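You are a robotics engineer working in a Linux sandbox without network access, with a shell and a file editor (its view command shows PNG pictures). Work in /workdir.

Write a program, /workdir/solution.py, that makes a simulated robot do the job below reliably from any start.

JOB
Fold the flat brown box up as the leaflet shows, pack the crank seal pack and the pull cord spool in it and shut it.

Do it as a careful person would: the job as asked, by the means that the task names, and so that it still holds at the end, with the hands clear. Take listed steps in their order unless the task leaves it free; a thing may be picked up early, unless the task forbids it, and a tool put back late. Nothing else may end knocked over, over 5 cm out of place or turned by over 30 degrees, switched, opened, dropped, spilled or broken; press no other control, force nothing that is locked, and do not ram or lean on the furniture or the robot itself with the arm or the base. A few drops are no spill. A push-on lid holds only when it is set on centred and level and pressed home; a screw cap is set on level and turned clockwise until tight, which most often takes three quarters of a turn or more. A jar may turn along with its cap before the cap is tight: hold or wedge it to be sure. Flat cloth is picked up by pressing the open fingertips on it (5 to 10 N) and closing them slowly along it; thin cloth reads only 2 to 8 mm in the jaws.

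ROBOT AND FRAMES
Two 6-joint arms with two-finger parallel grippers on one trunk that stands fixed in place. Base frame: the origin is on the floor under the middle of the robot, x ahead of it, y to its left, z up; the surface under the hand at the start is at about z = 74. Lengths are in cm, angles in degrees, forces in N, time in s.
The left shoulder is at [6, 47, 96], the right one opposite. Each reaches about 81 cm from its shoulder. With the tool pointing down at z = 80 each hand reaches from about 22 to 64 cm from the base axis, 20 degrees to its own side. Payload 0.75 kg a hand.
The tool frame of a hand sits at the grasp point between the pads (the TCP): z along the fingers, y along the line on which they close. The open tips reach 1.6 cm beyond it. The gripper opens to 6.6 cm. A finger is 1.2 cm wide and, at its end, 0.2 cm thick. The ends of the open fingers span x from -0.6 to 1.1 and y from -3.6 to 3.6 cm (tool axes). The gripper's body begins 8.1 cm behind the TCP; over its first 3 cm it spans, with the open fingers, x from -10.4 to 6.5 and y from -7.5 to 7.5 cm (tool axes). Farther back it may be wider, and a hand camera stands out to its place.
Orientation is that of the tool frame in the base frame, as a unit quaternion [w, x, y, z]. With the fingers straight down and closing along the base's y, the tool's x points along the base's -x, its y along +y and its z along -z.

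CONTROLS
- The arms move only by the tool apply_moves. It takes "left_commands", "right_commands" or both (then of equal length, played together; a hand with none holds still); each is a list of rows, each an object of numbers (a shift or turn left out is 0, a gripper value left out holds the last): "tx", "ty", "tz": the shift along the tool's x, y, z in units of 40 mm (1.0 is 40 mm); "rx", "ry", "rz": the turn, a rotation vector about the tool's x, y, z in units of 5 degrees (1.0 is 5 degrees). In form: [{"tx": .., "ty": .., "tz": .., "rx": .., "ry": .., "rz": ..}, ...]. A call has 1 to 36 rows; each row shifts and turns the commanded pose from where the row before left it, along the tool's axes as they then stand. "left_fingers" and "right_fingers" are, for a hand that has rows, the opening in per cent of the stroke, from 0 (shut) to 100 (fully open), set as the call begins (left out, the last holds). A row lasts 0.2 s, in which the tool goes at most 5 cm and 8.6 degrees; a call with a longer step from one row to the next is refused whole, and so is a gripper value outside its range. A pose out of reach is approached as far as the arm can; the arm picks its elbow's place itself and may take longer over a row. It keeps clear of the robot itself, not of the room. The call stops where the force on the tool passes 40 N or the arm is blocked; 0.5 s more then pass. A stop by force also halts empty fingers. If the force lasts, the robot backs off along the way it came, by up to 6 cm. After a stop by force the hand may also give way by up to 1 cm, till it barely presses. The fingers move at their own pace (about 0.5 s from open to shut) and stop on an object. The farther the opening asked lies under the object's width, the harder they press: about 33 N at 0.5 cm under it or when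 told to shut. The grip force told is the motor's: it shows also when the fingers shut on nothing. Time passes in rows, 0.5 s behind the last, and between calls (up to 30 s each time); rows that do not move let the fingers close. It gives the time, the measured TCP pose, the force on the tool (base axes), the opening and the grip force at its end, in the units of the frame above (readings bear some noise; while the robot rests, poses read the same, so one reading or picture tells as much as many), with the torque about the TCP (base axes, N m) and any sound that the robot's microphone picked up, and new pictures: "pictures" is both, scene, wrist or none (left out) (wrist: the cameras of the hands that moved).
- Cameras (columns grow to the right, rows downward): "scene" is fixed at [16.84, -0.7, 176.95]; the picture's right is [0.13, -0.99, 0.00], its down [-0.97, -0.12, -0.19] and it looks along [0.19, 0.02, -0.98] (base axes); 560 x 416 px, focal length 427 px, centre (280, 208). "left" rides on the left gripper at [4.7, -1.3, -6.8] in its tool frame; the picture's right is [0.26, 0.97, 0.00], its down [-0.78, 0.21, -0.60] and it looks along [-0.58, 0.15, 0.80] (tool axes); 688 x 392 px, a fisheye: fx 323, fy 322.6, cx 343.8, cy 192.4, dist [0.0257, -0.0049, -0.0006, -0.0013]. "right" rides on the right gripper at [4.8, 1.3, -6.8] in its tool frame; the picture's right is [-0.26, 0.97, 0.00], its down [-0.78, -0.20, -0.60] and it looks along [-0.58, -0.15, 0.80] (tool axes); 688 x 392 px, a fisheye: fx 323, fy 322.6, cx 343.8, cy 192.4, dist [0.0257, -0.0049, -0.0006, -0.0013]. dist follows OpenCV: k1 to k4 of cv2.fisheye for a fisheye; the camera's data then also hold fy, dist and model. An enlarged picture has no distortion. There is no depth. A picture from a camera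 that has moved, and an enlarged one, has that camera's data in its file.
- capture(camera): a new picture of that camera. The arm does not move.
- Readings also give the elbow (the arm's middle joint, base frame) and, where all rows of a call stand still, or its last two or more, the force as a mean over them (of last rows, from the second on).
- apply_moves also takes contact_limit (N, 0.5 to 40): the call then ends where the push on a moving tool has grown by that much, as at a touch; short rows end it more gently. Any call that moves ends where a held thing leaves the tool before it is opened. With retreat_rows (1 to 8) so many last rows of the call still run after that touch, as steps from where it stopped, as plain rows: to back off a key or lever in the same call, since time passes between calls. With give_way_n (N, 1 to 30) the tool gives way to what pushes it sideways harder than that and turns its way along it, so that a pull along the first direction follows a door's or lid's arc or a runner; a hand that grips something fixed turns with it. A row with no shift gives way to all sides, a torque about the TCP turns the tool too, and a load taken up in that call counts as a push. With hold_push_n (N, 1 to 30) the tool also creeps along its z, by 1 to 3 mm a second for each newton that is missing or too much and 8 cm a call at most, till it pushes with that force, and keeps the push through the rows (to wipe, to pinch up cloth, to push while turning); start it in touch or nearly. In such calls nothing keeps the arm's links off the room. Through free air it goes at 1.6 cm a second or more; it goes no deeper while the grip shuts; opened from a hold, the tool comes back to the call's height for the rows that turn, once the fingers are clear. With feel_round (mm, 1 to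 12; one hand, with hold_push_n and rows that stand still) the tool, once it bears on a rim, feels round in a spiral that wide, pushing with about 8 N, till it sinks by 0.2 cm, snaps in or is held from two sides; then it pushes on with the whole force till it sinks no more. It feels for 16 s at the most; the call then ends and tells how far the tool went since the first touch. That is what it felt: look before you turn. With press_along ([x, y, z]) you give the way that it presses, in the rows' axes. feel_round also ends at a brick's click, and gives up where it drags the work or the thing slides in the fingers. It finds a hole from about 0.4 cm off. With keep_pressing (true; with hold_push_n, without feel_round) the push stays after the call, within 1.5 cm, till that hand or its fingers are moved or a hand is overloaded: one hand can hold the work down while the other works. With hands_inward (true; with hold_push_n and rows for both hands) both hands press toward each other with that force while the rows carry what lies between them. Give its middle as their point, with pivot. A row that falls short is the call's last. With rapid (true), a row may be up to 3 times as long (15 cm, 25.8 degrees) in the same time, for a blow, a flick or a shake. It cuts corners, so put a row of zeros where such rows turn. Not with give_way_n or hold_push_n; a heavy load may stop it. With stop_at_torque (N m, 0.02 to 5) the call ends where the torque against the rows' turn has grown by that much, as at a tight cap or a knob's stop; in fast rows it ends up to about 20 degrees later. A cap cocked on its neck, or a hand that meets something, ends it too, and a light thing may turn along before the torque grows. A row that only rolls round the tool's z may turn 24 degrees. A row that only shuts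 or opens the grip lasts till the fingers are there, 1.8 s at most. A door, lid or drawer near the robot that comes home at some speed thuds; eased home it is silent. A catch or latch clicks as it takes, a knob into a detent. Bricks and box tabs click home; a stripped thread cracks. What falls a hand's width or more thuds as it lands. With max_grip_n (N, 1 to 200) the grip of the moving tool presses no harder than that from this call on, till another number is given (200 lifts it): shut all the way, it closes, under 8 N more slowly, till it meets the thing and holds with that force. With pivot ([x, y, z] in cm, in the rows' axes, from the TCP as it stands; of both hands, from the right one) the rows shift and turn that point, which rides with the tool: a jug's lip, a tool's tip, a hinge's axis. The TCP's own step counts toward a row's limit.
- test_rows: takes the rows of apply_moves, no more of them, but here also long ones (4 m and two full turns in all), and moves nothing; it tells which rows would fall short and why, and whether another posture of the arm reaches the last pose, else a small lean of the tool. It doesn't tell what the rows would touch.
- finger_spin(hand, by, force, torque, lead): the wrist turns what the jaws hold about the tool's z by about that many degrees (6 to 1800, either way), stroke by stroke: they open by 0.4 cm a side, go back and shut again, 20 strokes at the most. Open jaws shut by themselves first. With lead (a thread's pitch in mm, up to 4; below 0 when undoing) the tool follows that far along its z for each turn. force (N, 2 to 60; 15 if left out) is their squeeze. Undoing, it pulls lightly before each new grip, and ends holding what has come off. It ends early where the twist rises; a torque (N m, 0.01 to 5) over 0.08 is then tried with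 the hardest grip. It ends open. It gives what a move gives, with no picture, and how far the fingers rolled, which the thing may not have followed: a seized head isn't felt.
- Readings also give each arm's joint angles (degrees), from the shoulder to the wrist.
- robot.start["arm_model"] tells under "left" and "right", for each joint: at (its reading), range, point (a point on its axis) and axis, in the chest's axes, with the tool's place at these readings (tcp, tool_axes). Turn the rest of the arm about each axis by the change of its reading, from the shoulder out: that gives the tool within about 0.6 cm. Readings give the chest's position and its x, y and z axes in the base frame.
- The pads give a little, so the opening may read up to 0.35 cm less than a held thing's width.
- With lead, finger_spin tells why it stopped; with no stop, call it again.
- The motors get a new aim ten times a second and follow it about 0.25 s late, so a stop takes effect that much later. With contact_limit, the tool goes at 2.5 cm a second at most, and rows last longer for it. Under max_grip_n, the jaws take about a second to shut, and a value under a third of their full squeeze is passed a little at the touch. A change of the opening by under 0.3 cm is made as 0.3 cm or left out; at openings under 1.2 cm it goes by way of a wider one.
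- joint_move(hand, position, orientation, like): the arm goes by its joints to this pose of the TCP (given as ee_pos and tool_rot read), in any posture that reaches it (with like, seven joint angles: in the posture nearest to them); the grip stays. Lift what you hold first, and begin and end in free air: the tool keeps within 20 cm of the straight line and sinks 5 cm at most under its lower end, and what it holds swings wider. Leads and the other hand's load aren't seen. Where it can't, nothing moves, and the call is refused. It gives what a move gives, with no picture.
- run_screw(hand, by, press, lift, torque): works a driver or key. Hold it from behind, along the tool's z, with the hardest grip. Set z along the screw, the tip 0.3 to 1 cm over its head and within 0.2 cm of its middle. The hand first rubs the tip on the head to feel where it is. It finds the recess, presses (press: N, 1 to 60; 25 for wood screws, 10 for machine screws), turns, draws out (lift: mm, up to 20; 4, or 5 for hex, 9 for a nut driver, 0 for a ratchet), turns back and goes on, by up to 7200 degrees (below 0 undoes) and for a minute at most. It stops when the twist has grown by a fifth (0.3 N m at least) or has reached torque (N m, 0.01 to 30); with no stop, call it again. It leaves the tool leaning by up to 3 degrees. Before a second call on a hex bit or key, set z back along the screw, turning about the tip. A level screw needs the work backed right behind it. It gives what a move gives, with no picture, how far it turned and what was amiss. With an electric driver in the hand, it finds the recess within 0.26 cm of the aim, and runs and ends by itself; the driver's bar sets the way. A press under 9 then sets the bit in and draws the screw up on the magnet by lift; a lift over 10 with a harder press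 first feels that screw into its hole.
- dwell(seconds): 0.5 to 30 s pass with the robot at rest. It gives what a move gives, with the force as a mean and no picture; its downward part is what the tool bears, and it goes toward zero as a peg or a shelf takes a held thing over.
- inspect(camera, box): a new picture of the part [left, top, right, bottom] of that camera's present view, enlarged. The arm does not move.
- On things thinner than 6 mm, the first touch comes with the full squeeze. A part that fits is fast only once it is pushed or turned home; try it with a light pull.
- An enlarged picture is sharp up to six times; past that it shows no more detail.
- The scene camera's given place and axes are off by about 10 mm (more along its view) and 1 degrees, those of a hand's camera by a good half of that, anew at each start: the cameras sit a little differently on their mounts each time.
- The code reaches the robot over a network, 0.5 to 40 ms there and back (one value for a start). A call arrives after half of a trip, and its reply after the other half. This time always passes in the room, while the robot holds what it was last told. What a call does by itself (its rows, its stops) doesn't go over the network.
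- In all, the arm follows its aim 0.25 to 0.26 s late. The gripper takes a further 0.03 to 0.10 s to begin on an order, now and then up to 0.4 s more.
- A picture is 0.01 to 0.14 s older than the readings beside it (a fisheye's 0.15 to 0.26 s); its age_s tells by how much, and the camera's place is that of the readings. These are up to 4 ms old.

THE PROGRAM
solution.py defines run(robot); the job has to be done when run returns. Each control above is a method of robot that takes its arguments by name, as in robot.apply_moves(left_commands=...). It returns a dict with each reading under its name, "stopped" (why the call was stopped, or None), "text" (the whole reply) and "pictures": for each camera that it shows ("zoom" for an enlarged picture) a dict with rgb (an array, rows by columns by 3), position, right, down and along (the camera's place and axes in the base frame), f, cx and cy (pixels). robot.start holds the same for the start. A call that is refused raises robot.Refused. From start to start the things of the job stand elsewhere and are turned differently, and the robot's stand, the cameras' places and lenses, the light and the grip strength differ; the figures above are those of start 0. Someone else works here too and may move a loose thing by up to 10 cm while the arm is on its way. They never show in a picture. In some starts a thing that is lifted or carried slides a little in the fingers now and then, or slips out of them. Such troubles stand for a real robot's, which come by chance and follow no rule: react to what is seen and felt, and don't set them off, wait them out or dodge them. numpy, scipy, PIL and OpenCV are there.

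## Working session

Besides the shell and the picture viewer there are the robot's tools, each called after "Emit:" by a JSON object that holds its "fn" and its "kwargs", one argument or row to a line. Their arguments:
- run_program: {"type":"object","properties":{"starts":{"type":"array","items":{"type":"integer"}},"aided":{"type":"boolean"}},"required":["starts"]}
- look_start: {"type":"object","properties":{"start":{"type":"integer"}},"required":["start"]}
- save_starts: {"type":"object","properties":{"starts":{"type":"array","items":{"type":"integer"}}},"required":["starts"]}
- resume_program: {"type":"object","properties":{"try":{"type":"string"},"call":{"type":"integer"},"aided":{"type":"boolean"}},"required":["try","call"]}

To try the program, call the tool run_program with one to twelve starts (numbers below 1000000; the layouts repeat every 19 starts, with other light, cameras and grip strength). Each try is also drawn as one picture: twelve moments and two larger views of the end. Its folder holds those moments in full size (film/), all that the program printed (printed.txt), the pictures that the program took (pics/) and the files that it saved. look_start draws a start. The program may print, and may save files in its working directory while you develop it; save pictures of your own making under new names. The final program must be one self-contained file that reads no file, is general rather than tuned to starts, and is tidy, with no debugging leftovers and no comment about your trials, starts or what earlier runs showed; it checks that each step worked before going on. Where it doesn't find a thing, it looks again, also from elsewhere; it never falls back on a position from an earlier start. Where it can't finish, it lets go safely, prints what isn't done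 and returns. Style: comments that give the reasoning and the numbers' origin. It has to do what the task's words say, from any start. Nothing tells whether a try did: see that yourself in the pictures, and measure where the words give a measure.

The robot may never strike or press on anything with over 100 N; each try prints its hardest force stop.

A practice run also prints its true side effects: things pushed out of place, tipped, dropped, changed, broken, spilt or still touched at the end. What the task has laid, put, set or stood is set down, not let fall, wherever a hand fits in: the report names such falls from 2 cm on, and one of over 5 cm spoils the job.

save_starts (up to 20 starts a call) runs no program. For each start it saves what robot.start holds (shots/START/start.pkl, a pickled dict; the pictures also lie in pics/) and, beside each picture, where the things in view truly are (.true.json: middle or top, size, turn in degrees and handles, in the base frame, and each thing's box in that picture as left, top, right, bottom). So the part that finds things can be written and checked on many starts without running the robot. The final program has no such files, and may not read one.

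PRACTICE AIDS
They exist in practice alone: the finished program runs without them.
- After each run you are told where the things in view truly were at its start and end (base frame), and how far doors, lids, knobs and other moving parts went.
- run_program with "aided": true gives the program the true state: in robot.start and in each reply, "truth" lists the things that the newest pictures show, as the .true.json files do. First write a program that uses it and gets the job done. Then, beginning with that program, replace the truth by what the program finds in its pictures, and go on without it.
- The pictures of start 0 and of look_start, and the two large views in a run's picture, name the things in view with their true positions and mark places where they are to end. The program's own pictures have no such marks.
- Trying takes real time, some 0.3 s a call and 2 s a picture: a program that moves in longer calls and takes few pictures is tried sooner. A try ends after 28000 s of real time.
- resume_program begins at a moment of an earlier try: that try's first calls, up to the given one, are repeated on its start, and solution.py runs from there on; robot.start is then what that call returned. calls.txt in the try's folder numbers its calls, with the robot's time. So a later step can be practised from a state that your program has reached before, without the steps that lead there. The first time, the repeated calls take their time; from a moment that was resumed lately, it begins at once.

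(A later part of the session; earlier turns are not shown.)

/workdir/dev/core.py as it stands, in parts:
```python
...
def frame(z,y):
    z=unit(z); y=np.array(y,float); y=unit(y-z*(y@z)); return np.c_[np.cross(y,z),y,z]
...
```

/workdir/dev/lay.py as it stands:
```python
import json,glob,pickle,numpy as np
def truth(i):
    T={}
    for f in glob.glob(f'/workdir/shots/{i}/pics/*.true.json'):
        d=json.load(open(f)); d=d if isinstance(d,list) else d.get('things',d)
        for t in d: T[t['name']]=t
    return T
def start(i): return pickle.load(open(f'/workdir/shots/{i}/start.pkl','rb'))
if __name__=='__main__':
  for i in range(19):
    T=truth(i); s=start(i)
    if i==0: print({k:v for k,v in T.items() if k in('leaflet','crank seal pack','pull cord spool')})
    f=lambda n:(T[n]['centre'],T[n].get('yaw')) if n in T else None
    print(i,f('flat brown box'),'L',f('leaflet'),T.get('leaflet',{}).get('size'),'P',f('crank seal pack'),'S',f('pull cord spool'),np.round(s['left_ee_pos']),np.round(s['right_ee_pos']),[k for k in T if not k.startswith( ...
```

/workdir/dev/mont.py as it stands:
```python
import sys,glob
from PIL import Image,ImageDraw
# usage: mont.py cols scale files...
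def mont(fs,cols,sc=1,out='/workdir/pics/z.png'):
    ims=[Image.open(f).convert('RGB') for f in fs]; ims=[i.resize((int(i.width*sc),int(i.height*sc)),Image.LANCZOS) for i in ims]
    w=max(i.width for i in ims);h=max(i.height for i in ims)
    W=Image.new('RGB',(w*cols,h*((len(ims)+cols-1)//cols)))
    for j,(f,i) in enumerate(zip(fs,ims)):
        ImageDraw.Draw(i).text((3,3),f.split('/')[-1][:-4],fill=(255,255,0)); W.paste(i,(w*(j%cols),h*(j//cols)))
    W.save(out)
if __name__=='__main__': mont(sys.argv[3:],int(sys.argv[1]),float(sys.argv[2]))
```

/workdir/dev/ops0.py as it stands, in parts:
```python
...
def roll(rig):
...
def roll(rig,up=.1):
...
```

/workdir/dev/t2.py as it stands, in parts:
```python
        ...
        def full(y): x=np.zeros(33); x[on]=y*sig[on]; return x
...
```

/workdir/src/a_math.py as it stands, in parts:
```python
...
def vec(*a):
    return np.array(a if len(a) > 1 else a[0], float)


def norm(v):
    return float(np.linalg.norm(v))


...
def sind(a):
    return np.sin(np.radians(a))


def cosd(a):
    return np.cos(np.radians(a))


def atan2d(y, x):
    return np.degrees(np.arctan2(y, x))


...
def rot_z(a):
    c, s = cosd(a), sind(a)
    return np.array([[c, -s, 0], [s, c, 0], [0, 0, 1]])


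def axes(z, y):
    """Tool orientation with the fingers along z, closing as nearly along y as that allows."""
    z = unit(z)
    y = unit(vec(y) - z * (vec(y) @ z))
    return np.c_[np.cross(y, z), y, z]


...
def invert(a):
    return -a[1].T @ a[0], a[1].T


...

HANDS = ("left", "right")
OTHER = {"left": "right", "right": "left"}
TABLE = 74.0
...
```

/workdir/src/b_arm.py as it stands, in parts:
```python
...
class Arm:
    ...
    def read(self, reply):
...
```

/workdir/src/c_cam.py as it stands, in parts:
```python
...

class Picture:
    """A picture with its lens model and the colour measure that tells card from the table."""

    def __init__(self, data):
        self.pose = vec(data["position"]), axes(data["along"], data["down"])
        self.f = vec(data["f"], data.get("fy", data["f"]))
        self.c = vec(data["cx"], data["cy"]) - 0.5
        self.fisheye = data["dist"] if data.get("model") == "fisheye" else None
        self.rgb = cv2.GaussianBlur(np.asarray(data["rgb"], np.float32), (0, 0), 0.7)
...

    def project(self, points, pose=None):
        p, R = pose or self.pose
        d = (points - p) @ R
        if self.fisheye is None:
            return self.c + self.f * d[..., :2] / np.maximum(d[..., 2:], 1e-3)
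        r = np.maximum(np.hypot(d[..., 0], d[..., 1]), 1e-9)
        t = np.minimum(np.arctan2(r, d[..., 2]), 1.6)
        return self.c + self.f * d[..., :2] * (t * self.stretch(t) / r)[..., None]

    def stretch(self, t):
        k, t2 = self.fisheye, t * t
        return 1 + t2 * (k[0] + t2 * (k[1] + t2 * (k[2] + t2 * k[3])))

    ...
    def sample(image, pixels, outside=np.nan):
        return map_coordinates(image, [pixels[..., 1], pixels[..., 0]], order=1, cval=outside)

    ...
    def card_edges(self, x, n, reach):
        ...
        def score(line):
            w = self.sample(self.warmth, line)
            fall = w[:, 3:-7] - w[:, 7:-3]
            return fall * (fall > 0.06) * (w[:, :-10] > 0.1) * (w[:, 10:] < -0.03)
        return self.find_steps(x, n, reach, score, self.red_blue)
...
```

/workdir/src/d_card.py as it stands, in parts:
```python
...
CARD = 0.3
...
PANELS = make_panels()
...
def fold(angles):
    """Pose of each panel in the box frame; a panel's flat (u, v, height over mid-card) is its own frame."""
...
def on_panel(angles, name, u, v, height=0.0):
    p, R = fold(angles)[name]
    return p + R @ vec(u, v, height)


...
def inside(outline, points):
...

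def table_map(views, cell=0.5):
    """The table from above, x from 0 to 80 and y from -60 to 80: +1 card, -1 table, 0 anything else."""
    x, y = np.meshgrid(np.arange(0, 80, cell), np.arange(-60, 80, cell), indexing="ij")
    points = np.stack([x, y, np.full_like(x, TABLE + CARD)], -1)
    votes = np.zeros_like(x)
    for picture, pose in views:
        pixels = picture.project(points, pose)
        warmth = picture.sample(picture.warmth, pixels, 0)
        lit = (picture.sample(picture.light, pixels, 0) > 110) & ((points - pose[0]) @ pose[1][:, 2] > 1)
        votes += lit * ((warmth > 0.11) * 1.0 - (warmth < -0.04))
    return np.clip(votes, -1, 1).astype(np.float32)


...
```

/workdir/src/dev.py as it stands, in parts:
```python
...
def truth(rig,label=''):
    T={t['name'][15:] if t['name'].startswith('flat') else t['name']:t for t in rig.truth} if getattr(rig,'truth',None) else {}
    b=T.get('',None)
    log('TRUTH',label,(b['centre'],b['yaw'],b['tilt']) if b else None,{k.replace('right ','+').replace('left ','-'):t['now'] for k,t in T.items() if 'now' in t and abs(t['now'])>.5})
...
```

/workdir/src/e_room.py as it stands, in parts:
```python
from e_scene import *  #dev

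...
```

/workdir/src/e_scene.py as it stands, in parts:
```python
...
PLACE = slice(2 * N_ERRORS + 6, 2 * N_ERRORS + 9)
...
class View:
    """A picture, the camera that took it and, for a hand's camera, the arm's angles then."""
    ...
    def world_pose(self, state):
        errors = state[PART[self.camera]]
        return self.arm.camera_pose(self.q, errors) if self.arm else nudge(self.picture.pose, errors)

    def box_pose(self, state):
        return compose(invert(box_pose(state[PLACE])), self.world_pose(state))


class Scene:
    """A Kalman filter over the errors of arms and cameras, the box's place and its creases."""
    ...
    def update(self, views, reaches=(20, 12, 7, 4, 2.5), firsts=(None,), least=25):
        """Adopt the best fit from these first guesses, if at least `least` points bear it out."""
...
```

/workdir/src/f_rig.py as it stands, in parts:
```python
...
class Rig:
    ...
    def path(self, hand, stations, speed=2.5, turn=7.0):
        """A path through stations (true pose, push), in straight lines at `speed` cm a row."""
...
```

```bash
cd /workdir && python3 dev/lay.py; python3 dev/mont.py 4 0.8 $(for i in 0 1 2 3 4 5 6 7 8 9 10 11; do echo shots/$i/pics/*scene.png; done)
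```

```text
{'crank seal pack': {'name': 'crank seal pack', 'centre': [32.3, -23.6, 74.9], 'size': [10.0, 5.0, 1.8], 'yaw': -144.0, 'tilt': 0, 'foot_top_z': [74.0, 75.8], 'box': [17, -66, 124, 61]}, 'pull cord spool': {'name': 'pull cord spool', 'centre': [52.4, -24.4, 75.0], 'size': [5.2, 5.2, 2.0], 'yaw': -159.0, 'tilt': 0, 'foot_top_z': [74.0, 76.0], 'box': [52, 113, 87, 154]}}
0 ([31.1, 10.9, 74.1], -3.0) L None None P ([32.3, -23.6, 74.9], -144.0) S ([52.4, -24.4, 75.0], -159.0) [ 33.  13. 104.] [ 32. -14. 104.] []
1 ([32.0, 11.5, 74.1], 2.0) L None None P ([30.2, -30.9, 74.9], -1.0) S ([34.4, -18.1, 75.0], -73.0) [ 28.   6. 107.] [ 35. -23. 107.] []
2 ([44.1, 25.6, 74.1], 21.0) L None None P ([28.1, -4.4, 74.9], 32.0) S ([52.5, -3.3, 75.0], 89.0) [ 34.  29. 101.] [ 38. -64.  96.] []
3 ([30.8, 4.0, 74.1], 22.0) L None None P ([26.7, -27.8, 74.9], 113.0) S ([47.9, -21.7, 75.0], 159.0) [35.  7. 99.] [ 41. -28.  97.] []
4 ([33.0, 7.2, 74.1], 9.0) L None None P ([44.0, -25.8, 74.9], 48.0) S ([31.3, -23.2, 75.0], 32.0) [ 34.  11. 105.] [ 37. -19.  98.] []
5 ([37.3, 10.1, 74.1], -1.0) L None None P ([42.9, -27.1, 74.9], 149.0) S ([41.2, -16.9, 75.0], -87.0) [ 28.   7. 107.] [ 35. -23. 103.] []
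6 ([28.7, 2.8, 74.1], -16.0) L None None P ([52.1, -11.7, 74.9], 59.0) S ([45.9, -24.3, 75.0], 31.0) [ 28.   8. 106.] [ 32. -27. 106.] []
7 ([39.4, 12.2, 74.1], 11.0) L None None P ([49.7, -25.6, 74.9], -62.0) S ([38.9, -16.1, 75.0], 154.0) [ 33.  13. 104.] [ 33. -13. 105.] []
8 ([28.1, 8.7, 74.1], -37.0) L ([68.4, 24.4, 87.3], -102.0) [42.0, 19.3, 26.5] P ([34.2, -18.2, 74.9], -53.0) S ([47.6, -17.6, 75.0], 134.0) [38. 17. 99.] [ 27. -12. 108.] []
9 ([34.0, -1.9, 74.1], -17.0) L None None P ([52.0, -24.9, 74.9], -6.0) S ([25.4, -29.8, 75.0], -65.0) [29.  1. 95.] [ 35. -28. 104.] []
10 ([47.7, 7.9, 74.1], -23.0) L None None P ([43.1, -22.4, 74.9], 102.0) S ([54.1, -19.8, 75.0], 163.0) [ 28.   9. 107.] [ 33. -14. 102.] []
11 ([35.0, 1.1, 74.1], 30.0) L None None P ([30.7, -30.8, 74.9], -128.0) S ([56.2, -28.8, 75.0], -178.0) [29.  1. 94.] [ 44. -36. 101.] []
12 ([38.0, 4.9, 74.1], 31.0) L None None P ([41.0, -20.0, 74.9], -10.0) S ([46.1, -29.5, 75.0], -60.0) [ 29.   3. 106.] [ 36. -22. 106.] []
13 ([42.2, 2.8, 74.1], 15.0) L None None P ([49.2, -23.1, 74.9], -154.0) S ([30.8, -18.2, 75.0], -35.0) [ 34.   9. 102.] [ 35. -23. 105.] []
14 ([26.8, 15.3, 74.1], 3.0) L ([62.8, 30.6, 87.3], -77.0) [42.0, 19.3, 26.5] P ([44.5, -11.4, 74.9], 90.0) S ([51.0, 2.1, 75.0], 105.0) [ 37.  27. 100.] [ 34.  -9. 101.] []
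15 ([42.8, 15.9, 74.1], 21.0) L None None P ([39.6, -17.5, 74.9], -28.0) S ([53.0, -13.1, 75.0], 128.0) [ 33.  12. 102.] [ 38. -17.  98.] []
16 ([36.3, 8.7, 74.1], 24.0) L None None P ([26.2, -19.9, 74.9], 95.0) S ([31.7, -31.3, 75.0], -26.0) [ 28.   9. 106.] [ 37. -19. 103.] []
17 ([37.0, 15.9, 74.1], 20.0) L None None P ([30.3, -18.8, 74.9], 41.0) S ([44.1, -12.3, 75.0], -17.0) [39. 22. 97.] [ 32. -15. 102.] []
18 ([28.3, -0.2, 74.1], -16.0) L ([64.2, 6.3, 87.3], -93.0) [42.0, 19.3, 26.5] P ([28.8, -37.7, 74.9], 62.0) S ([48.5, -20.9, 75.0], -107.0) [35.  5. 99.] [ 43. -41. 102.] []
```

View /workdir/pics/z.png

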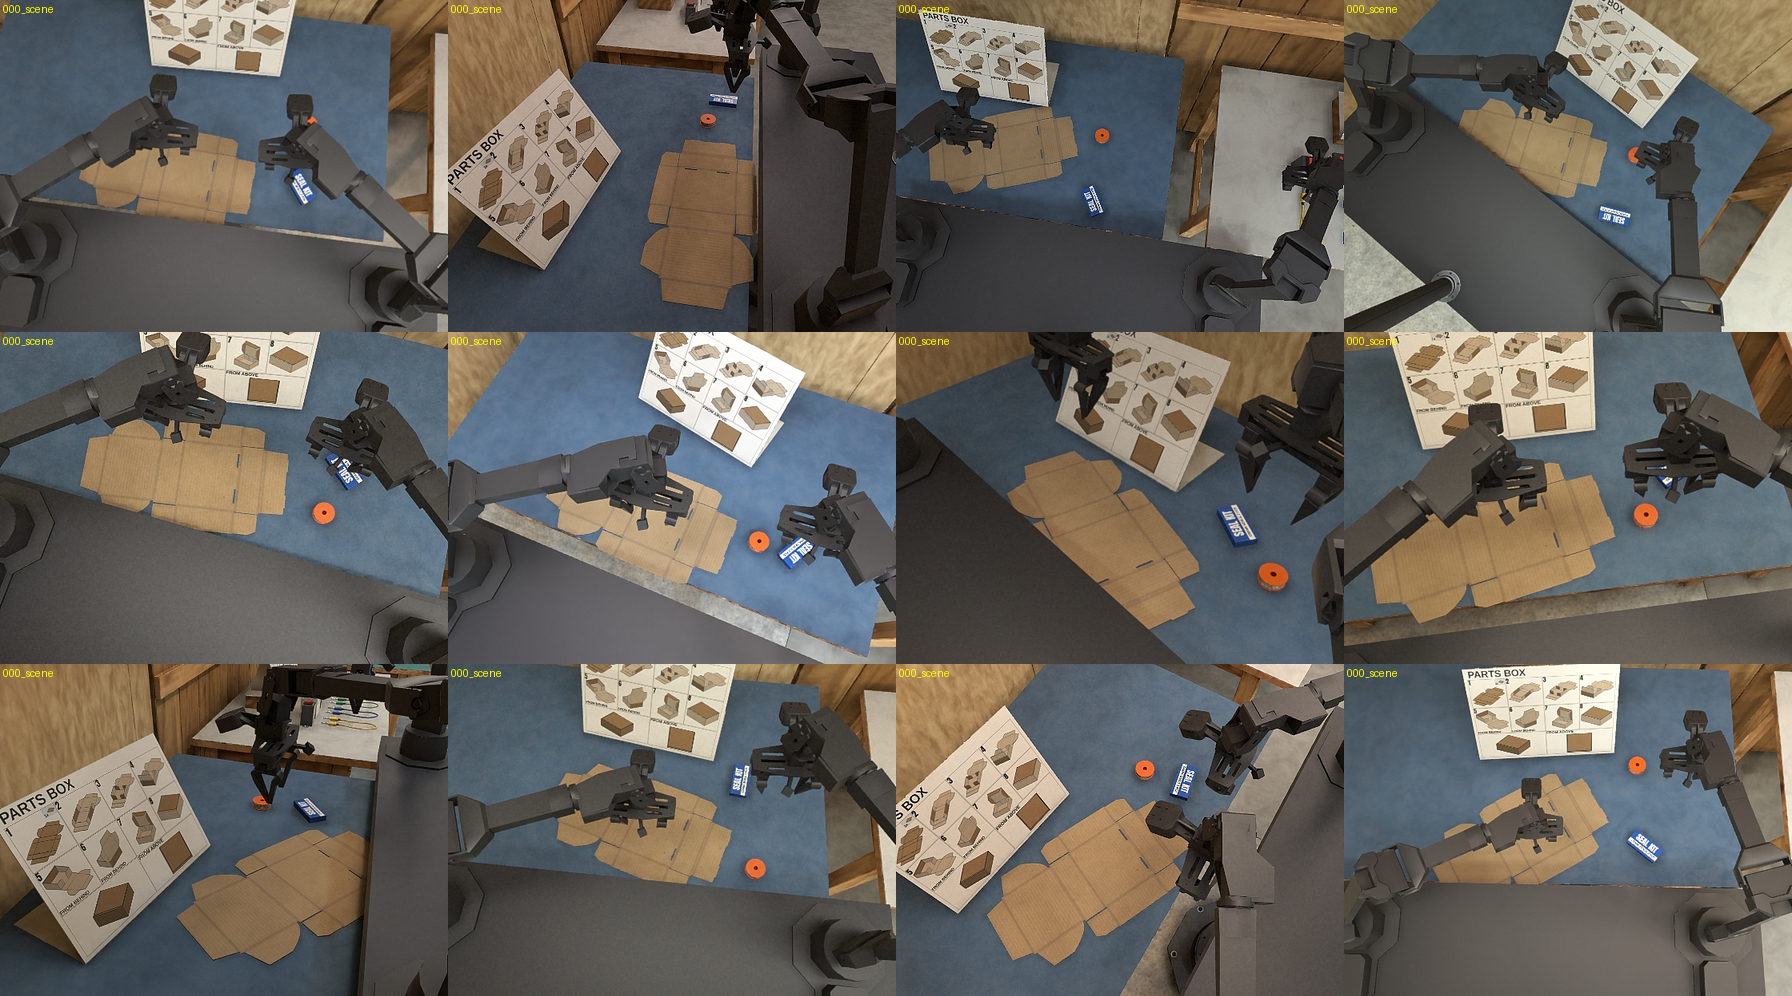

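```bash
cd /workdir
cat > dev/t8.py <<'E'
import sys; sys.path.insert(0,'/workdir/src'); sys.path.insert(0,'/workdir/dev')
import dev,lay
from f_rig import *
for i in range(19):
    s=lay.start(i); T=lay.truth(i); b=T['flat brown box']
    out=[]
    for c in ('scene','left','right'):
        d=s['pictures'][c]; p=Picture(d)
        if c=='scene': out.append(str((d['rgb'].shape[:2],round(d['f']),d.get('dist'),d.get('model'),np.round(d['position']).tolist())))
        lit=p.light>120; w0=np.percentile(p.warmth[lit],12); m=lit&(p.warmth<w0+.04)
        t=np.median(p.rgb[m],0); g=vec(70,92,118)/t; rgb=p.rgb*g
        P=np.array([[u,v,.3] for u in range(-8,9,2) for v in range(-16,28,2)])@rot_z(b['yaw']).T+[*b['centre'][:2],74]
        x=p.project(P); col=np.stack([p.sample(rgb[...,k],x) for k in range(3)],1); col=col[np.isfinite(col[:,0])]; col=col[(col[:,0]-col[:,2]>15)&(col.sum(1)>200)]
        out.append('%s %.2f card %s'%(t.round().astype(int),m.mean(),np.median(col,0).round().astype(int) if len(col)>5 else None))
    print(i,*out,sep=' | ')
E
python3 dev/t8.py
```

```text
0 | ((416, 560), 427, None, None, [17.0, -1.0, 177.0]) | [ 77  92 107] 0.31 card [151 137 109] | [ 81  99 115] 0.32 card [149 132 104] | [ 74  88 100] 0.35 card [138 120  94]
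1 | ((416, 560), 418, None, None, [30.0, 73.0, 148.0]) | [62 71 82] 0.24 card [138 120  94] | [ 73  87 101] 0.25 card [138 120  94] | [60 76 95] 0.33 card [137 116  90]
2 | ((416, 560), 439, None, None, [5.0, -16.0, 197.0]) | [58 73 89] 0.19 card [156 137 109] | [ 72  95 117] 0.22 card [150 133 107] | [138 133 124] 0.62 card None
3 | ((416, 560), 372, None, None, [16.0, -17.0, 173.0]) | [ 72  91 105] 0.20 card [152 135 107] | [ 80  99 112] 0.30 card [154 138 111] | [ 74  92 108] 0.36 card [142 125  98]
4 | ((416, 560), 486, None, None, [9.0, -5.0, 173.0]) | [ 86 104 119] 0.28 card [143 128 102] | [71 86 99] 0.23 card [157 141 112] | [ 97 111 124] 0.40 card [125 110  86]
5 | ((416, 560), 462, None, None, [9.0, -7.0, 170.0]) | [ 97 122 152] 0.33 card [138 124 101] | [ 87 115 149] 0.26 card [135 119  95] | [ 81 103 132] 0.32 card [137 121  95]
6 | ((416, 560), 572, None, None, [-10.0, -44.0, 146.0]) | [68 80 92] 0.28 card [146 127  99] | [70 85 95] 0.22 card [149 131 104] | [ 76  92 105] 0.30 card [137 120  96]
7 | ((416, 560), 572, None, None, [4.0, 7.0, 170.0]) | [ 92 108 117] 0.30 card [122 107  85] | [ 87 100 106] 0.21 card [136 122  97] | [101 118 128] 0.32 card [121 107  84]
8 | ((416, 560), 542, None, None, [24.0, 86.0, 135.0]) | [62 74 85] 0.21 card [153 134 108] | [ 80  91 100] 0.28 card [150 133 107] | [ 82  97 109] 0.27 card [135 121  96]
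9 | ((416, 560), 437, None, None, [0.0, -9.0, 170.0]) | [ 80  96 108] 0.28 card [139 124 100] | [73 85 96] 0.23 card [145 129 103] | [ 82  97 111] 0.29 card [136 119  93]
10 | ((416, 560), 512, None, None, [30.0, 32.0, 175.0]) | [ 84  95 106] 0.29 card [143 128 102] | [74 87 99] 0.23 card [152 135 106] | [ 81  97 112] 0.33 card [131 115  91]
11 | ((416, 560), 572, None, None, [5.0, -7.0, 209.0]) | [ 88 104 118] 0.34 card [140 127 103] | [ 83  93 101] 0.22 card [150 134 107] | [ 90 107 122] 0.36 card [134 119  96]
12 | ((416, 560), 572, None, None, [19.0, 8.0, 177.0]) | [ 90 107 115] 0.43 card [131 117  94] | [ 79  93 103] 0.26 card [135 120  93] | [ 84  97 105] 0.36 card [133 118  91]
13 | ((416, 560), 551, None, None, [22.0, 10.0, 175.0]) | [ 73  89 104] 0.38 card [149 134 107] | [72 87 99] 0.22 card [156 139 111] | [ 82 101 118] 0.30 card [142 126 100]
14 | ((416, 560), 547, None, None, [29.0, -64.0, 107.0]) | [72 84 98] 0.19 card [144 126  99] | [76 83 93] 0.33 card [154 139 110] | [ 78  89 100] 0.39 card [138 123  98]
15 | ((416, 560), 572, None, None, [6.0, 5.0, 170.0]) | [ 89 101 114] 0.38 card [141 123  98] | [ 73  89 103] 0.21 card [143 124  97] | [ 69  87 105] 0.37 card [138 117  91]
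16 | ((416, 560), 385, None, None, [5.0, -18.0, 173.0]) | [ 79 100 114] 0.18 card [141 129 105] | [ 78  93 108] 0.19 card [145 130 104] | [ 73  95 114] 0.32 card [139 123  96]
17 | ((416, 560), 495, None, None, [14.0, 10.0, 175.0]) | [ 79  95 102] 0.28 card [143 128 102] | [ 78  94 101] 0.26 card [156 140 112] | [ 96 113 122] 0.35 card [130 117  91]
18 | ((416, 560), 560, None, None, [6.0, -11.0, 177.0]) | [74 84 93] 0.32 card [143 126  98] | [70 80 89] 0.27 card [155 137 108] | [75 86 95] 0.28 card None
```

```bash
cd /workdir && python3 - <<'E'
import re
s=open('src/c_cam.py').read()
old=s[s.index('class Picture:'):s.index('    def project(')]
new='''# The blue table top under neutral light. Every picture is balanced so that the table has this
# colour, which takes out the cameras' own brightness and colour cast.
TABLE_COLOUR = vec(76, 92, 107)


class Picture:
    """A picture with its lens model, sorted by colour."""

    def __init__(self, data):
        self.pose = vec(data["position"]), axes(data["along"], data["down"])
        self.f = vec(data["f"], data.get("fy", data["f"]))
        self.c = vec(data["cx"], data["cy"]) - 0.5
        self.fisheye = data["dist"] if data.get("model") == "fisheye" else None
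        self.measure(cv2.GaussianBlur(np.asarray(data["rgb"], np.float32), (0, 0), 0.7))
        lit = self.light > 120
        bluest = np.percentile(self.warmth[lit], 12) if lit.any() else 0
        if bluest < -0.03:
            table = np.median(self.rgb[lit & (self.warmth < bluest + 0.04)], 0)
            self.measure(self.rgb * np.float32(TABLE_COLOUR / table))
        redness = (self.rgb[..., 0] - self.rgb[..., 1]) / (self.light + 30)
        self.orange = redness > 0.2
        self.deep_blue = self.warmth < -0.21
        self.card = (self.warmth > 0.09) & (self.light > 110) & ~self.orange
        self.table = (self.warmth < -0.05) & (self.light > 90) & ~self.deep_blue
        self.white = (self.light > 400) & (np.abs(self.warmth - 0.02) < 0.06)

    def measure(self, rgb):
        self.rgb, self.light, self.red_blue = rgb, rgb.sum(2), rgb[..., 0] - rgb[..., 2]
        # About +0.16 on brown card, -0.1 on the table, near 0 on grey, white and black.
        self.warmth = self.red_blue / (self.light + 30)

'''
s=s.replace(old,new).replace("(w[:, :-10] > 0.1) * (w[:, 10:] < -0.03)","(w[:, :-10] > 0.08) * (w[:, 10:] < -0.04)")
open('src/c_cam.py','w').write(s)
E
cat > dev/t9.py <<'E'
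import sys; sys.path.insert(0,'/workdir/src'); sys.path.insert(0,'/workdir/dev')
import dev,lay
from f_rig import *
ims=[]
for i in range(19):
    p=Picture(lay.start(i)['pictures'][sys.argv[1]]); im=np.zeros(p.rgb.shape,'u1')
    for m,c in ((p.table,(140,90,40)),(p.card,(70,130,170)),(p.white,(255,255,255)),(p.orange,(0,0,255)),(p.deep_blue,(0,255,0))): im[m]=c
    im=cv2.resize(im,None,fx=.6,fy=.6,interpolation=cv2.INTER_AREA); cv2.putText(im,str(i),(2,14),0,.5,(0,255,255)); ims.append(im)
ims.append(ims[0]*0)
cv2.imwrite('/workdir/pics/z.png',np.vstack([np.hstack(ims[k:k+5]) for k in range(0,20,5)]))
E
python3 dev/t9.py scene
```

```text
(no output)
```

View /workdir/pics/z.png

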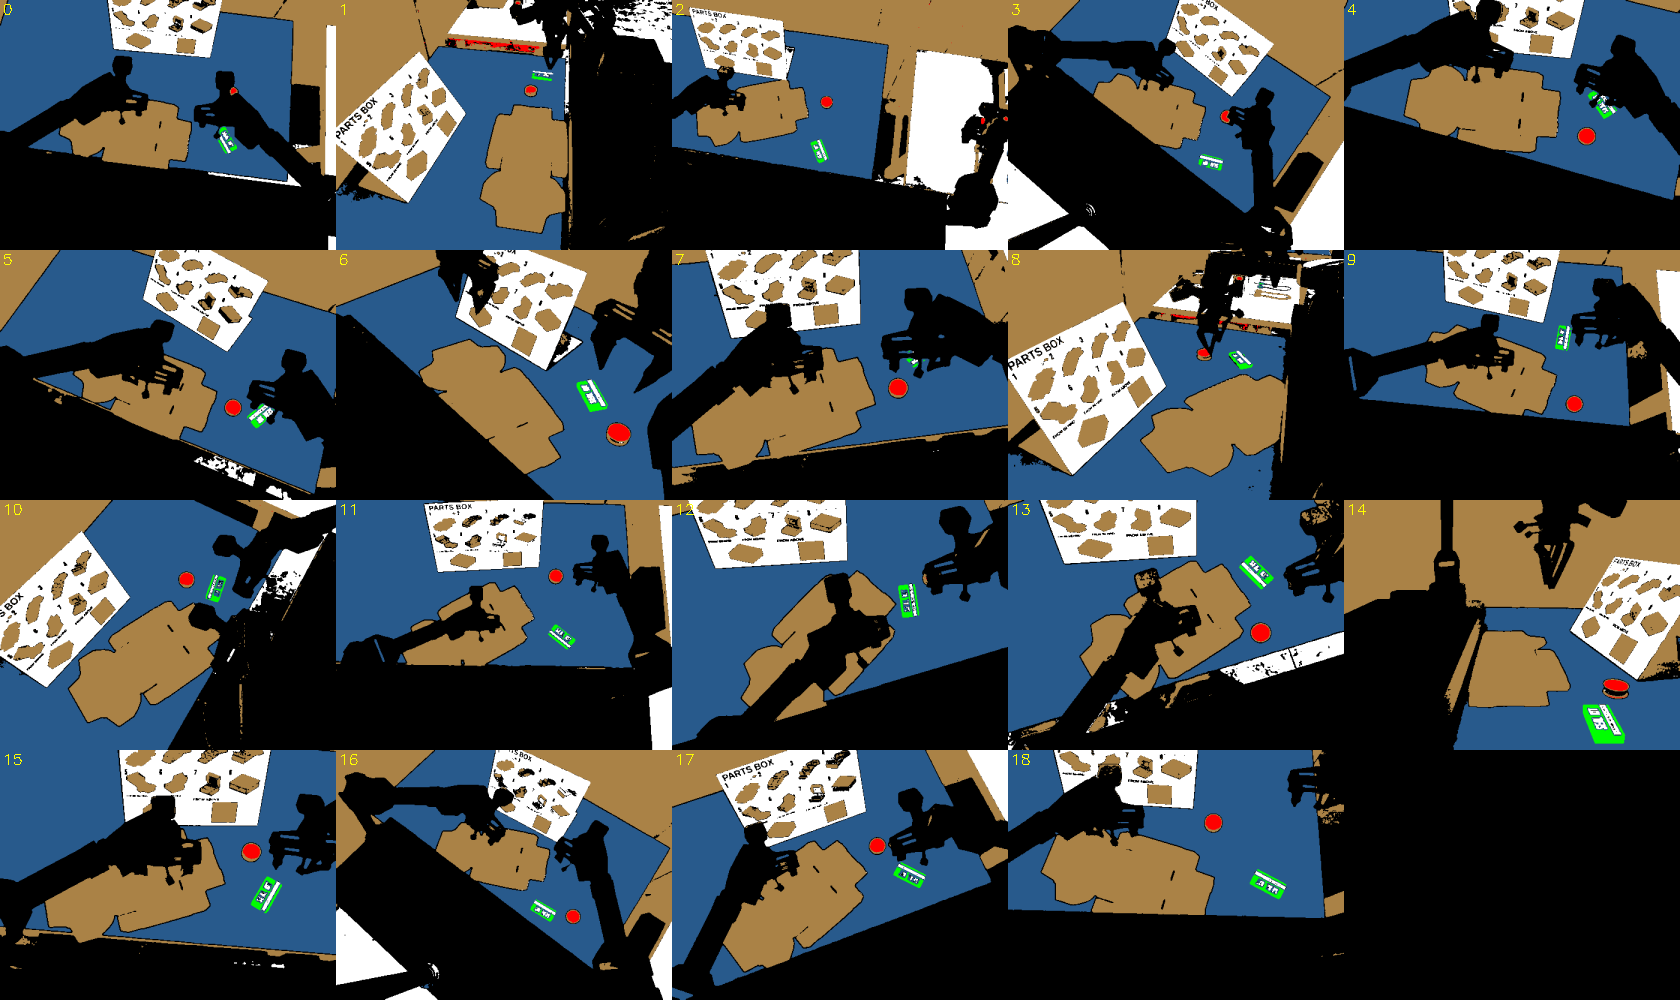

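```bash
cd /workdir && python3 - <<'E'
s=open('src/a_math.py').read()
s=s.replace('''HANDS = (''','''def climb(score, x, steps, halvings=3):
    """Pattern search for the greatest score, with steps that are halved so many times."""
    x, best = vec(x), score(vec(x))
    for size in 0.5 ** np.arange(halvings + 1):
        for _ in range(12):
            tries = [x + sign * size * e for e in np.diag(steps) if e.any() for sign in (1, -1)]
            scores = [score(t) for t in tries]
            if max(scores) <= best:
                break
            x, best = tries[int(np.argmax(scores))], max(scores)
    return x


def grid(*axes_values):
    """Every combination of the values, one a row."""
    return np.stack(np.meshgrid(*axes_values, indexing="ij"), -1).reshape(-1, len(axes_values)).astype(float)


def turned(places, points):
    """Points (M, 3) turned by the yaw of each of N places (x, y, yaw): (N, M, 3)."""
    c, s = cosd(places[:, 2:]), sind(places[:, 2:])
    x, y, z = points.T
    return np.stack([c * x - s * y, s * x + c * y, z + 0 * c], -1)


def placed(places, points):
    """Points (M, 3) of a thing that lies at each of N places on the table, in the base frame."""
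    return turned(places, points) + np.c_[places[:, :2], np.full(len(places), TABLE)][:, None]


def on_table(place):
    """The pose of a thing that lies at a place (x, y, yaw)."""
    return vec(place[0], place[1], TABLE), rot_z(place[2])


def outline_planes(outline):
    """Outward normals and offsets of the sides of an outline's convex hull."""
    hull = cv2.convexHull(np.float32(outline))[:, 0].astype(float)
    along = np.roll(hull, -1, 0) - hull
    normals = np.c_[along[:, 1], -along[:, 0]] / np.linalg.norm(along, axis=1)[:, None]
    return normals, (normals * hull).sum(1)


def outside_by(planes, points):
    """How far points lie outside a convex outline (below zero: inside)."""
    return (points[..., :2] @ planes[0].T - planes[1]).max(-1)


HANDS = (''')
open('src/a_math.py','w').write(s)

s=open('src/d_card.py').read()
s=s[:s.index('def table_map(')].rstrip()+'''


def subdivided(outline, step):
    a = vec(outline)
    return np.vstack([np.linspace(p, q, int(norm(q - p) / step) + 1, endpoint=False)
                      for p, q in zip(a, np.roll(a, -1, 0))])


def flat_points(points):
    return np.c_[points, np.zeros(len(points))]


# Outlines in short pieces, since a fisheye bends them; and points all over each panel.
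RIMS = [flat_points(subdivided(panel[3], 3)) for panel in PANELS.values()]
SPOTS = grid(np.arange(-12.5, 13, 2.5), np.arange(-18.5, 33, 2.5))
COVERS = [np.vstack([rim, flat_points(SPOTS[inside(panel[3], SPOTS)])]) for rim, panel in zip(RIMS, PANELS.values())]
PANEL_PLANES = {name: outline_planes(panel[3]) for name, panel in PANELS.items()}


def folded(point_sets, angles):
    return [p + points @ R.T for points, (p, R) in zip(point_sets, fold(angles).values())]


def panel_middle(angles, name):
    return on_panel(angles, name, *np.mean(PANELS[name][3], 0))


def card_gaps(points, angles):
    """Distance of points (box frame) from each panel's card."""
    gaps = {}
    for name, (p, R) in fold(angles).items():
        local = (points - p) @ R
        gaps[name] = np.hypot(np.maximum(outside_by(PANEL_PLANES[name], local), 0),
                              np.maximum(np.abs(local[:, 2]) - CARD / 2, 0))
    return gaps
'''
open('src/d_card.py','w').write(s)
s=open('src/e_scene.py').read().replace('invert(box_pose(state[PLACE]))','invert(on_table(state[PLACE]))')
open('src/e_scene.py','w').write(s)
E
cat > src/e_find.py <<'E'
from e_scene import *  #dev


# ---------------------------------------------------------------- finding things

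# Seen from above, the table is mapped in cells of half a centimetre over this stretch.
CELL = 0.5
MAP_X, MAP_Y = np.arange(0, 90, CELL), np.arange(-70, 80, CELL)
# The leaflet is a board 42 x 32.8 that stands on its long edge and leans back by 36 degrees.
LEAFLET_SIZE, LEAFLET_AXES = vec(42, 32.8), axes((-cosd(36), 0, sind(36)), (sind(36), 0, cosd(36)))
PACK, SPOOL = "crank seal pack", "pull cord spool"
# The pack is a 10 x 5 x 1.8 carton, the spool a disc 5.2 across and 2 high.
CORNERS = {PACK: grid((-5, 0, 5), (-2.5, 2.5), (0, 1.8)),
           SPOOL: np.array([(2.6 * cosd(a), 2.6 * sind(a), z) for a in range(0, 360, 15) for z in (0, 2)])}


def from_above(shots, value, height=0.0):
    """value(picture) laid out on the table's map, summed over shots (picture, camera pose)."""
    points = grid(MAP_X, MAP_Y, [TABLE + height])
    total = np.zeros(len(points), np.float32)
    for picture, pose in shots:
        rays = points - pose[0]
        # Grazing rays meet the table too far from where they are thought to.
        usable = (rays @ pose[1][:, 2] > 1) & (-rays[:, 2] > 0.3 * np.linalg.norm(rays, axis=1))
        total += usable * picture.sample(np.float32(value(picture)), picture.project(points, pose), 0)
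    return total.reshape(len(MAP_X), len(MAP_Y))


def map_points(mask):
    i, j = np.nonzero(mask)
    return np.c_[MAP_X[i], MAP_Y[j]]


def disc(size):
    return cv2.getStructuringElement(cv2.MORPH_ELLIPSE, (size, size))


def find_table(shots):
    """The convex outline of all the blue that was seen, leaving out specks under 2.5 cm."""
    blue = cv2.morphologyEx(np.uint8(from_above(shots, lambda p: p.table) > 0.5), cv2.MORPH_OPEN, disc(5))
    if blue.sum() * CELL ** 2 < 500:
        return None
    return outline_planes(cv2.approxPolyDP(cv2.convexHull(np.float32(map_points(blue))), 0.7, True)[:, 0])


def find_blank(shots):
    """Where the flat blank's shape fits best (x, y, yaw), or None if it fits nowhere."""
    half = int(38 / CELL)
    seen = np.clip(from_above(shots, lambda p: 1.0 * p.card - p.table, CARD), -1, 1)
    seen = cv2.copyMakeBorder(seen, half, half, half, half, cv2.BORDER_CONSTANT, value=0)
    best = (0.3, None)
    for yaw in range(-180, 180, 3):
        shape = np.zeros((2 * half + 1,) * 2, np.uint8)
        for panel in PANELS.values():
            outline = vec(panel[3]) @ rot_z(yaw)[:2, :2].T / CELL + half
            cv2.fillPoly(shape, [np.int32(np.round(outline[:, ::-1] * 16))], 1, shift=4)
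        # Card just inside the outline and table just outside it count alike, so that a plain
        # brown floor or wall scores nothing; a perfect match scores 1.
        outer, inner = cv2.dilate(shape, disc(13)) - shape, shape - 0.8 * cv2.erode(shape, disc(13))
        pattern = np.float32(inner / inner.sum() - outer / outer.sum()) / 2
        _, score, _, (j, i) = cv2.minMaxLoc(cv2.matchTemplate(seen, pattern, cv2.TM_CCORR))
        if score > best[0]:
            best = (score, vec(MAP_X[i], MAP_Y[j], yaw))
    return best[1]


def find_leaflet(shots):
    """The middle of the leaflet's lower edge and its turn, from its white margin; None if unseen."""
    def rim(grow):
        corners = vec((-1, -1), (1, -1), (1, 1), (-1, 1)) * (LEAFLET_SIZE / 2 + grow) + (0, LEAFLET_SIZE[1] / 2)
        along = np.linspace(corners, np.roll(corners, -1, 0), 14, endpoint=False).reshape(-1, 2)
        return flat_points(along) @ LEAFLET_AXES.T

    def score(places, band):
        total = 0
        for (picture, pose), white in zip(shots, whites):
            def seen(points):
                pixels = picture.project(placed(places, points), pose)
                return picture.sample(white, pixels, 0).mean(1)
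            total = total + seen(rim(-band)) - seen(rim(band))
        return total / len(shots)

    whites = [cv2.GaussianBlur(np.float32(p.white - 0.5 * p.table), (0, 0), 1.5) for p, _ in shots]
    places = grid(np.arange(30, 82, 3), np.arange(-45, 66, 3), np.arange(-60, 61, 10))
    place = places[score(places, 2.5).argmax()]
    for band in (2.5, 0.8):
        place = climb(lambda x: score(x[None], band)[0], place, (band, band, 2 * band))
    return place if score(place[None], 0.8)[0] > 0.1 else None


def find_thing(name, shots, table, floor=0.0):
    """Where the pack or the spool lies (x, y, yaw) and what share of it shows; None if unseen."""
    top = CORNERS[name][:, 2].max()
    own = (lambda p: p.deep_blue) if name == PACK else (lambda p: p.orange)
    seen = from_above(shots, own, floor + top) > 0.5
    seen &= outside_by(table, grid(MAP_X, MAP_Y)).reshape(seen.shape) < 0
    count, labels, stats, _ = cv2.connectedComponentsWithStats(cv2.morphologyEx(np.uint8(seen), cv2.MORPH_CLOSE, disc(5)))
    if count < 2 or stats[1:, cv2.CC_STAT_AREA].max() * CELL ** 2 < 6:
        return None
    blob = map_points(labels == 1 + stats[1:, cv2.CC_STAT_AREA].argmax())
    longest = np.linalg.eigh(np.cov(blob.T))[1][:, 1]
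    # The pack's print is white; the cord between the spool's flanges counts neither way.
    colours = [own(p) | p.white if name == PACK else own(p) for p, _ in shots]
    values = [np.float32(c) - (p.table | p.card) for c, (p, _) in zip(colours, shots)]

    def cover(place, images):
        """The images' sum over the thing's outline, and that outline's area."""
        total = area = 0
        for (picture, pose), image in zip(shots, images):
            pixels = picture.project(placed(place[None], CORNERS[name] + (0, 0, floor))[0], pose)
            mask = np.zeros(image.shape, np.uint8)
            cv2.fillConvexPoly(mask, cv2.convexHull(np.int32(np.round(pixels * 16))), 1, shift=4)
            total += image[mask > 0].sum()
            area += cv2.contourArea(cv2.convexHull(np.float32(pixels)))
        return total, area

    place = climb(lambda x: cover(x, values)[0], (*blob.mean(0), atan2d(longest[1], longest[0])),
                  (0.8, 0.8, 8 * (name == PACK)), 4)
    total, area = cover(place, colours)
    return place, total / max(area, 1)
E
sed -i 's/^from e_scene import/from e_find import/' src/e_room.py
cat > dev/t10.py <<'E'
import sys; sys.path.insert(0,'/workdir/src'); sys.path.insert(0,'/workdir/dev')
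import dev,lay,pickle
from e_find import *
ims=[]; L={}
for i in range(19):
    s=lay.start(i); T=lay.truth(i); arms={h:Arm(h,s) for h in HANDS}; sc=Scene(arms)
    v=View('scene',s['pictures']['scene']); p=v.picture; t0=time.time()
    x=find_blank([(p,p.pose)]); b=T['flat brown box']; tb=vec(*b['centre'][:2],b['yaw']); t1=time.time()
    # tie the camera to the true place, to judge the other finders
    sc.state[PLACE]=tb; sc.cov[PLACE,PLACE]=np.eye(3)*1e-2; sc.update([v],(20,12,7,4,2.5)); sh=[(p,v.world_pose(sc.state))]; t2=time.time()
    tab=find_table(sh); lf=find_leaflet(sh); t3=time.time(); th={n:find_thing(n,sh,tab) for n in (PACK,SPOOL)}; t4=time.time()
    def err(n):
        if th[n] is None: return None
        d=th[n][0]-vec(*T[n]['centre'][:2],T[n]['yaw']); d[2]=(d[2]+90)%180-90 if n==PACK else 0; return d.round(1).tolist(),round(float(th[n][1]),2)
    tl=None
    if 'leaflet' in T: a=T['leaflet']['yaw']+90; tl=(T['leaflet']['centre'][:2]-9.65*vec(cosd(a),sind(a))).round(1),a
    print(i,(x-tb).round(1),'leaf',lf.round(1),tl,err(PACK),err(SPOOL),'t %.1f %.1f %.1f'%(t1-t0,t3-t2,t4-t3))
    im=p.rgb.clip(0,255).astype('u1')[...,::-1].copy()
    G=grid(np.arange(0,90,1.),np.arange(-70,80,1.),[74]); G=G[np.abs(outside_by(tab,G))<.5]
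    for q in p.project(G,sh[0][1]): cv2.circle(im,tuple(np.int32(q)),1,(0,255,255),-1)
    P=placed(lf[None],flat_points(vec((-21,0),(21,0),(21,32.8),(-21,32.8)))@LEAFLET_AXES.T)[0]
    cv2.polylines(im,[np.int32(p.project(P,sh[0][1]))],True,(0,0,255),2)
    im=cv2.resize(im,None,fx=.6,fy=.6,interpolation=cv2.INTER_AREA); cv2.putText(im,str(i),(2,14),0,.5,(0,255,255)); ims.append(im)
    L[i]=dict(place=tb,table=tab,leaflet=lf,things={n:vec(*T[n]['centre'][:2],T[n]['yaw']) for n in (PACK,SPOOL)})
ims.append(ims[0]*0); pickle.dump(L,open('/workdir/dev/layouts.pkl','wb'))
cv2.imwrite('/workdir/pics/z.png',np.vstack([np.hstack(ims[k:k+5]) for k in range(0,20,5)]))
E
python3 dev/t10.py
```

```text
0 [0.9 1.6 0. ] leaf [66.8  7.   2.3] None ([-0.1, 0.3, 2.2], 0.53) None t 0.4 0.2 0.1
1 [-0.5  1.   1. ] leaf [ 62.5  21.3 -10.4] None ([0.2, -0.2, 3.2], 0.53) ([-0.2, 0.6, 0.0], 0.49) t 0.6 0.3 0.1
2 [-1.6  2.9  0. ] leaf [61.  40.3  2.4] None ([-0.1, 0.2, -0.1], 0.79) ([0.5, 0.2, 0.0], 0.84) t 0.6 0.3 0.1
3 [0.7 0.5 2. ] leaf [58.2  2.8 -1.5] None ([-0.2, -0.0, 1.5], 0.68) ([0.5, -0.2, 0.0], 0.46) t 0.6 0.3 0.1
4 [ 3.  -1.2  0. ] leaf [54.8  9.6  4. ] None ([0.0, -0.1, -0.4], 0.46) ([0.1, -0.3, 0.0], 0.84) t 0.6 0.3 0.1
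5 [ 2.2 -0.6  1. ] leaf [ 67.3  12.2 -13.4] None ([1.0, 1.2, 46.8], 0.45) ([-0.2, -0.2, 0.0], 0.84) t 0.6 0.3 0.1
6 [-1.2 -1.8  1. ] leaf [49.8 26.1  4.4] None ([0.0, 0.2, -1.5], 0.76) ([0.7, 0.3, 0.0], 0.75) t 0.6 0.3 0.1
7 [-0.9  0.8  1. ] leaf [62.2 12.   3.8] None None ([0.4, 0.3, 0.0], 0.81) t 0.6 0.3 0.1
8 [-1.1  0.3 -2. ] leaf [ 58.9  25.2 -14.2] (array([59. , 26.4]), -12.0) ([-0.3, -0.2, -6.4], 0.61) ([0.1, -3.2, 0.0], 0.46) t 0.7 0.4 0.1
9 [ 1.5  0.4 -1. ] leaf [61.4  4.2 -8.8] None ([0.0, -0.2, -1.9], 0.62) ([0.1, -0.1, 0.0], 0.87) t 0.6 0.5 0.2
10 [-0.2 -0.4 -1. ] leaf [70.3 18.  -6.6] None ([0.3, -0.2, 1.2], 0.59) ([0.5, -0.6, 0.0], 0.78) t 0.5 0.3 0.1
11 [2.  0.9 0. ] leaf [56.8 -1.   3.7] None ([-0.2, 0.3, -2.5], 0.64) ([0.2, -0.2, 0.0], 0.79) t 0.5 0.2 0.1
12 [-1.  -0.4 -1. ] leaf [ 63.7  15.  -11.7] None ([-0.0, 0.0, -1.7], 0.63) None t 0.6 0.3 0.1
13 [-0.7 -0.8  0. ] leaf [ 65.   13.6 -13.1] None ([-0.2, -0.3, -0.5], 0.74) ([-0.3, 0.3, 0.0], 0.92) t 0.6 0.3 0.1
14 [-0.3 -2.8  0. ] leaf [52.8 30.4 15.2] (array([53.4, 28.4]), 13.0) ([0.1, 0.0, -1.0], 0.83) ([-0.1, -0.5, 0.0], 0.5) t 0.5 0.3 0.1
15 [-1.3 -2.9  0. ] leaf [61.6  6.3  1.6] None ([0.1, 0.0, 0.3], 0.71) ([0.2, 0.2, 0.0], 0.76) t 0.5 0.3 0.1
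16 [ 0.2 -3.2  0. ] leaf [54.9 13.   7. ] None ([-0.2, 0.1, -0.6], 0.74) ([-0.5, -0.3, 0.0], 0.82) t 0.5 0.2 0.1
17 [-1.  -2.4  1. ] leaf [57.8  7.1  1. ] None ([-0.2, 0.2, -1.2], 0.63) ([-0.5, 0.2, 0.0], 0.83) t 0.6 0.3 0.1
18 [ 2.2 -1.3  1. ] leaf [54.3  6.4 -1.1] (array([54.6,  6.8]), -3.0) ([-0.1, -0.1, 1.0], 0.72) ([0.4, -0.2, 0.0], 0.83) t 0.5 0.2 0.1
```

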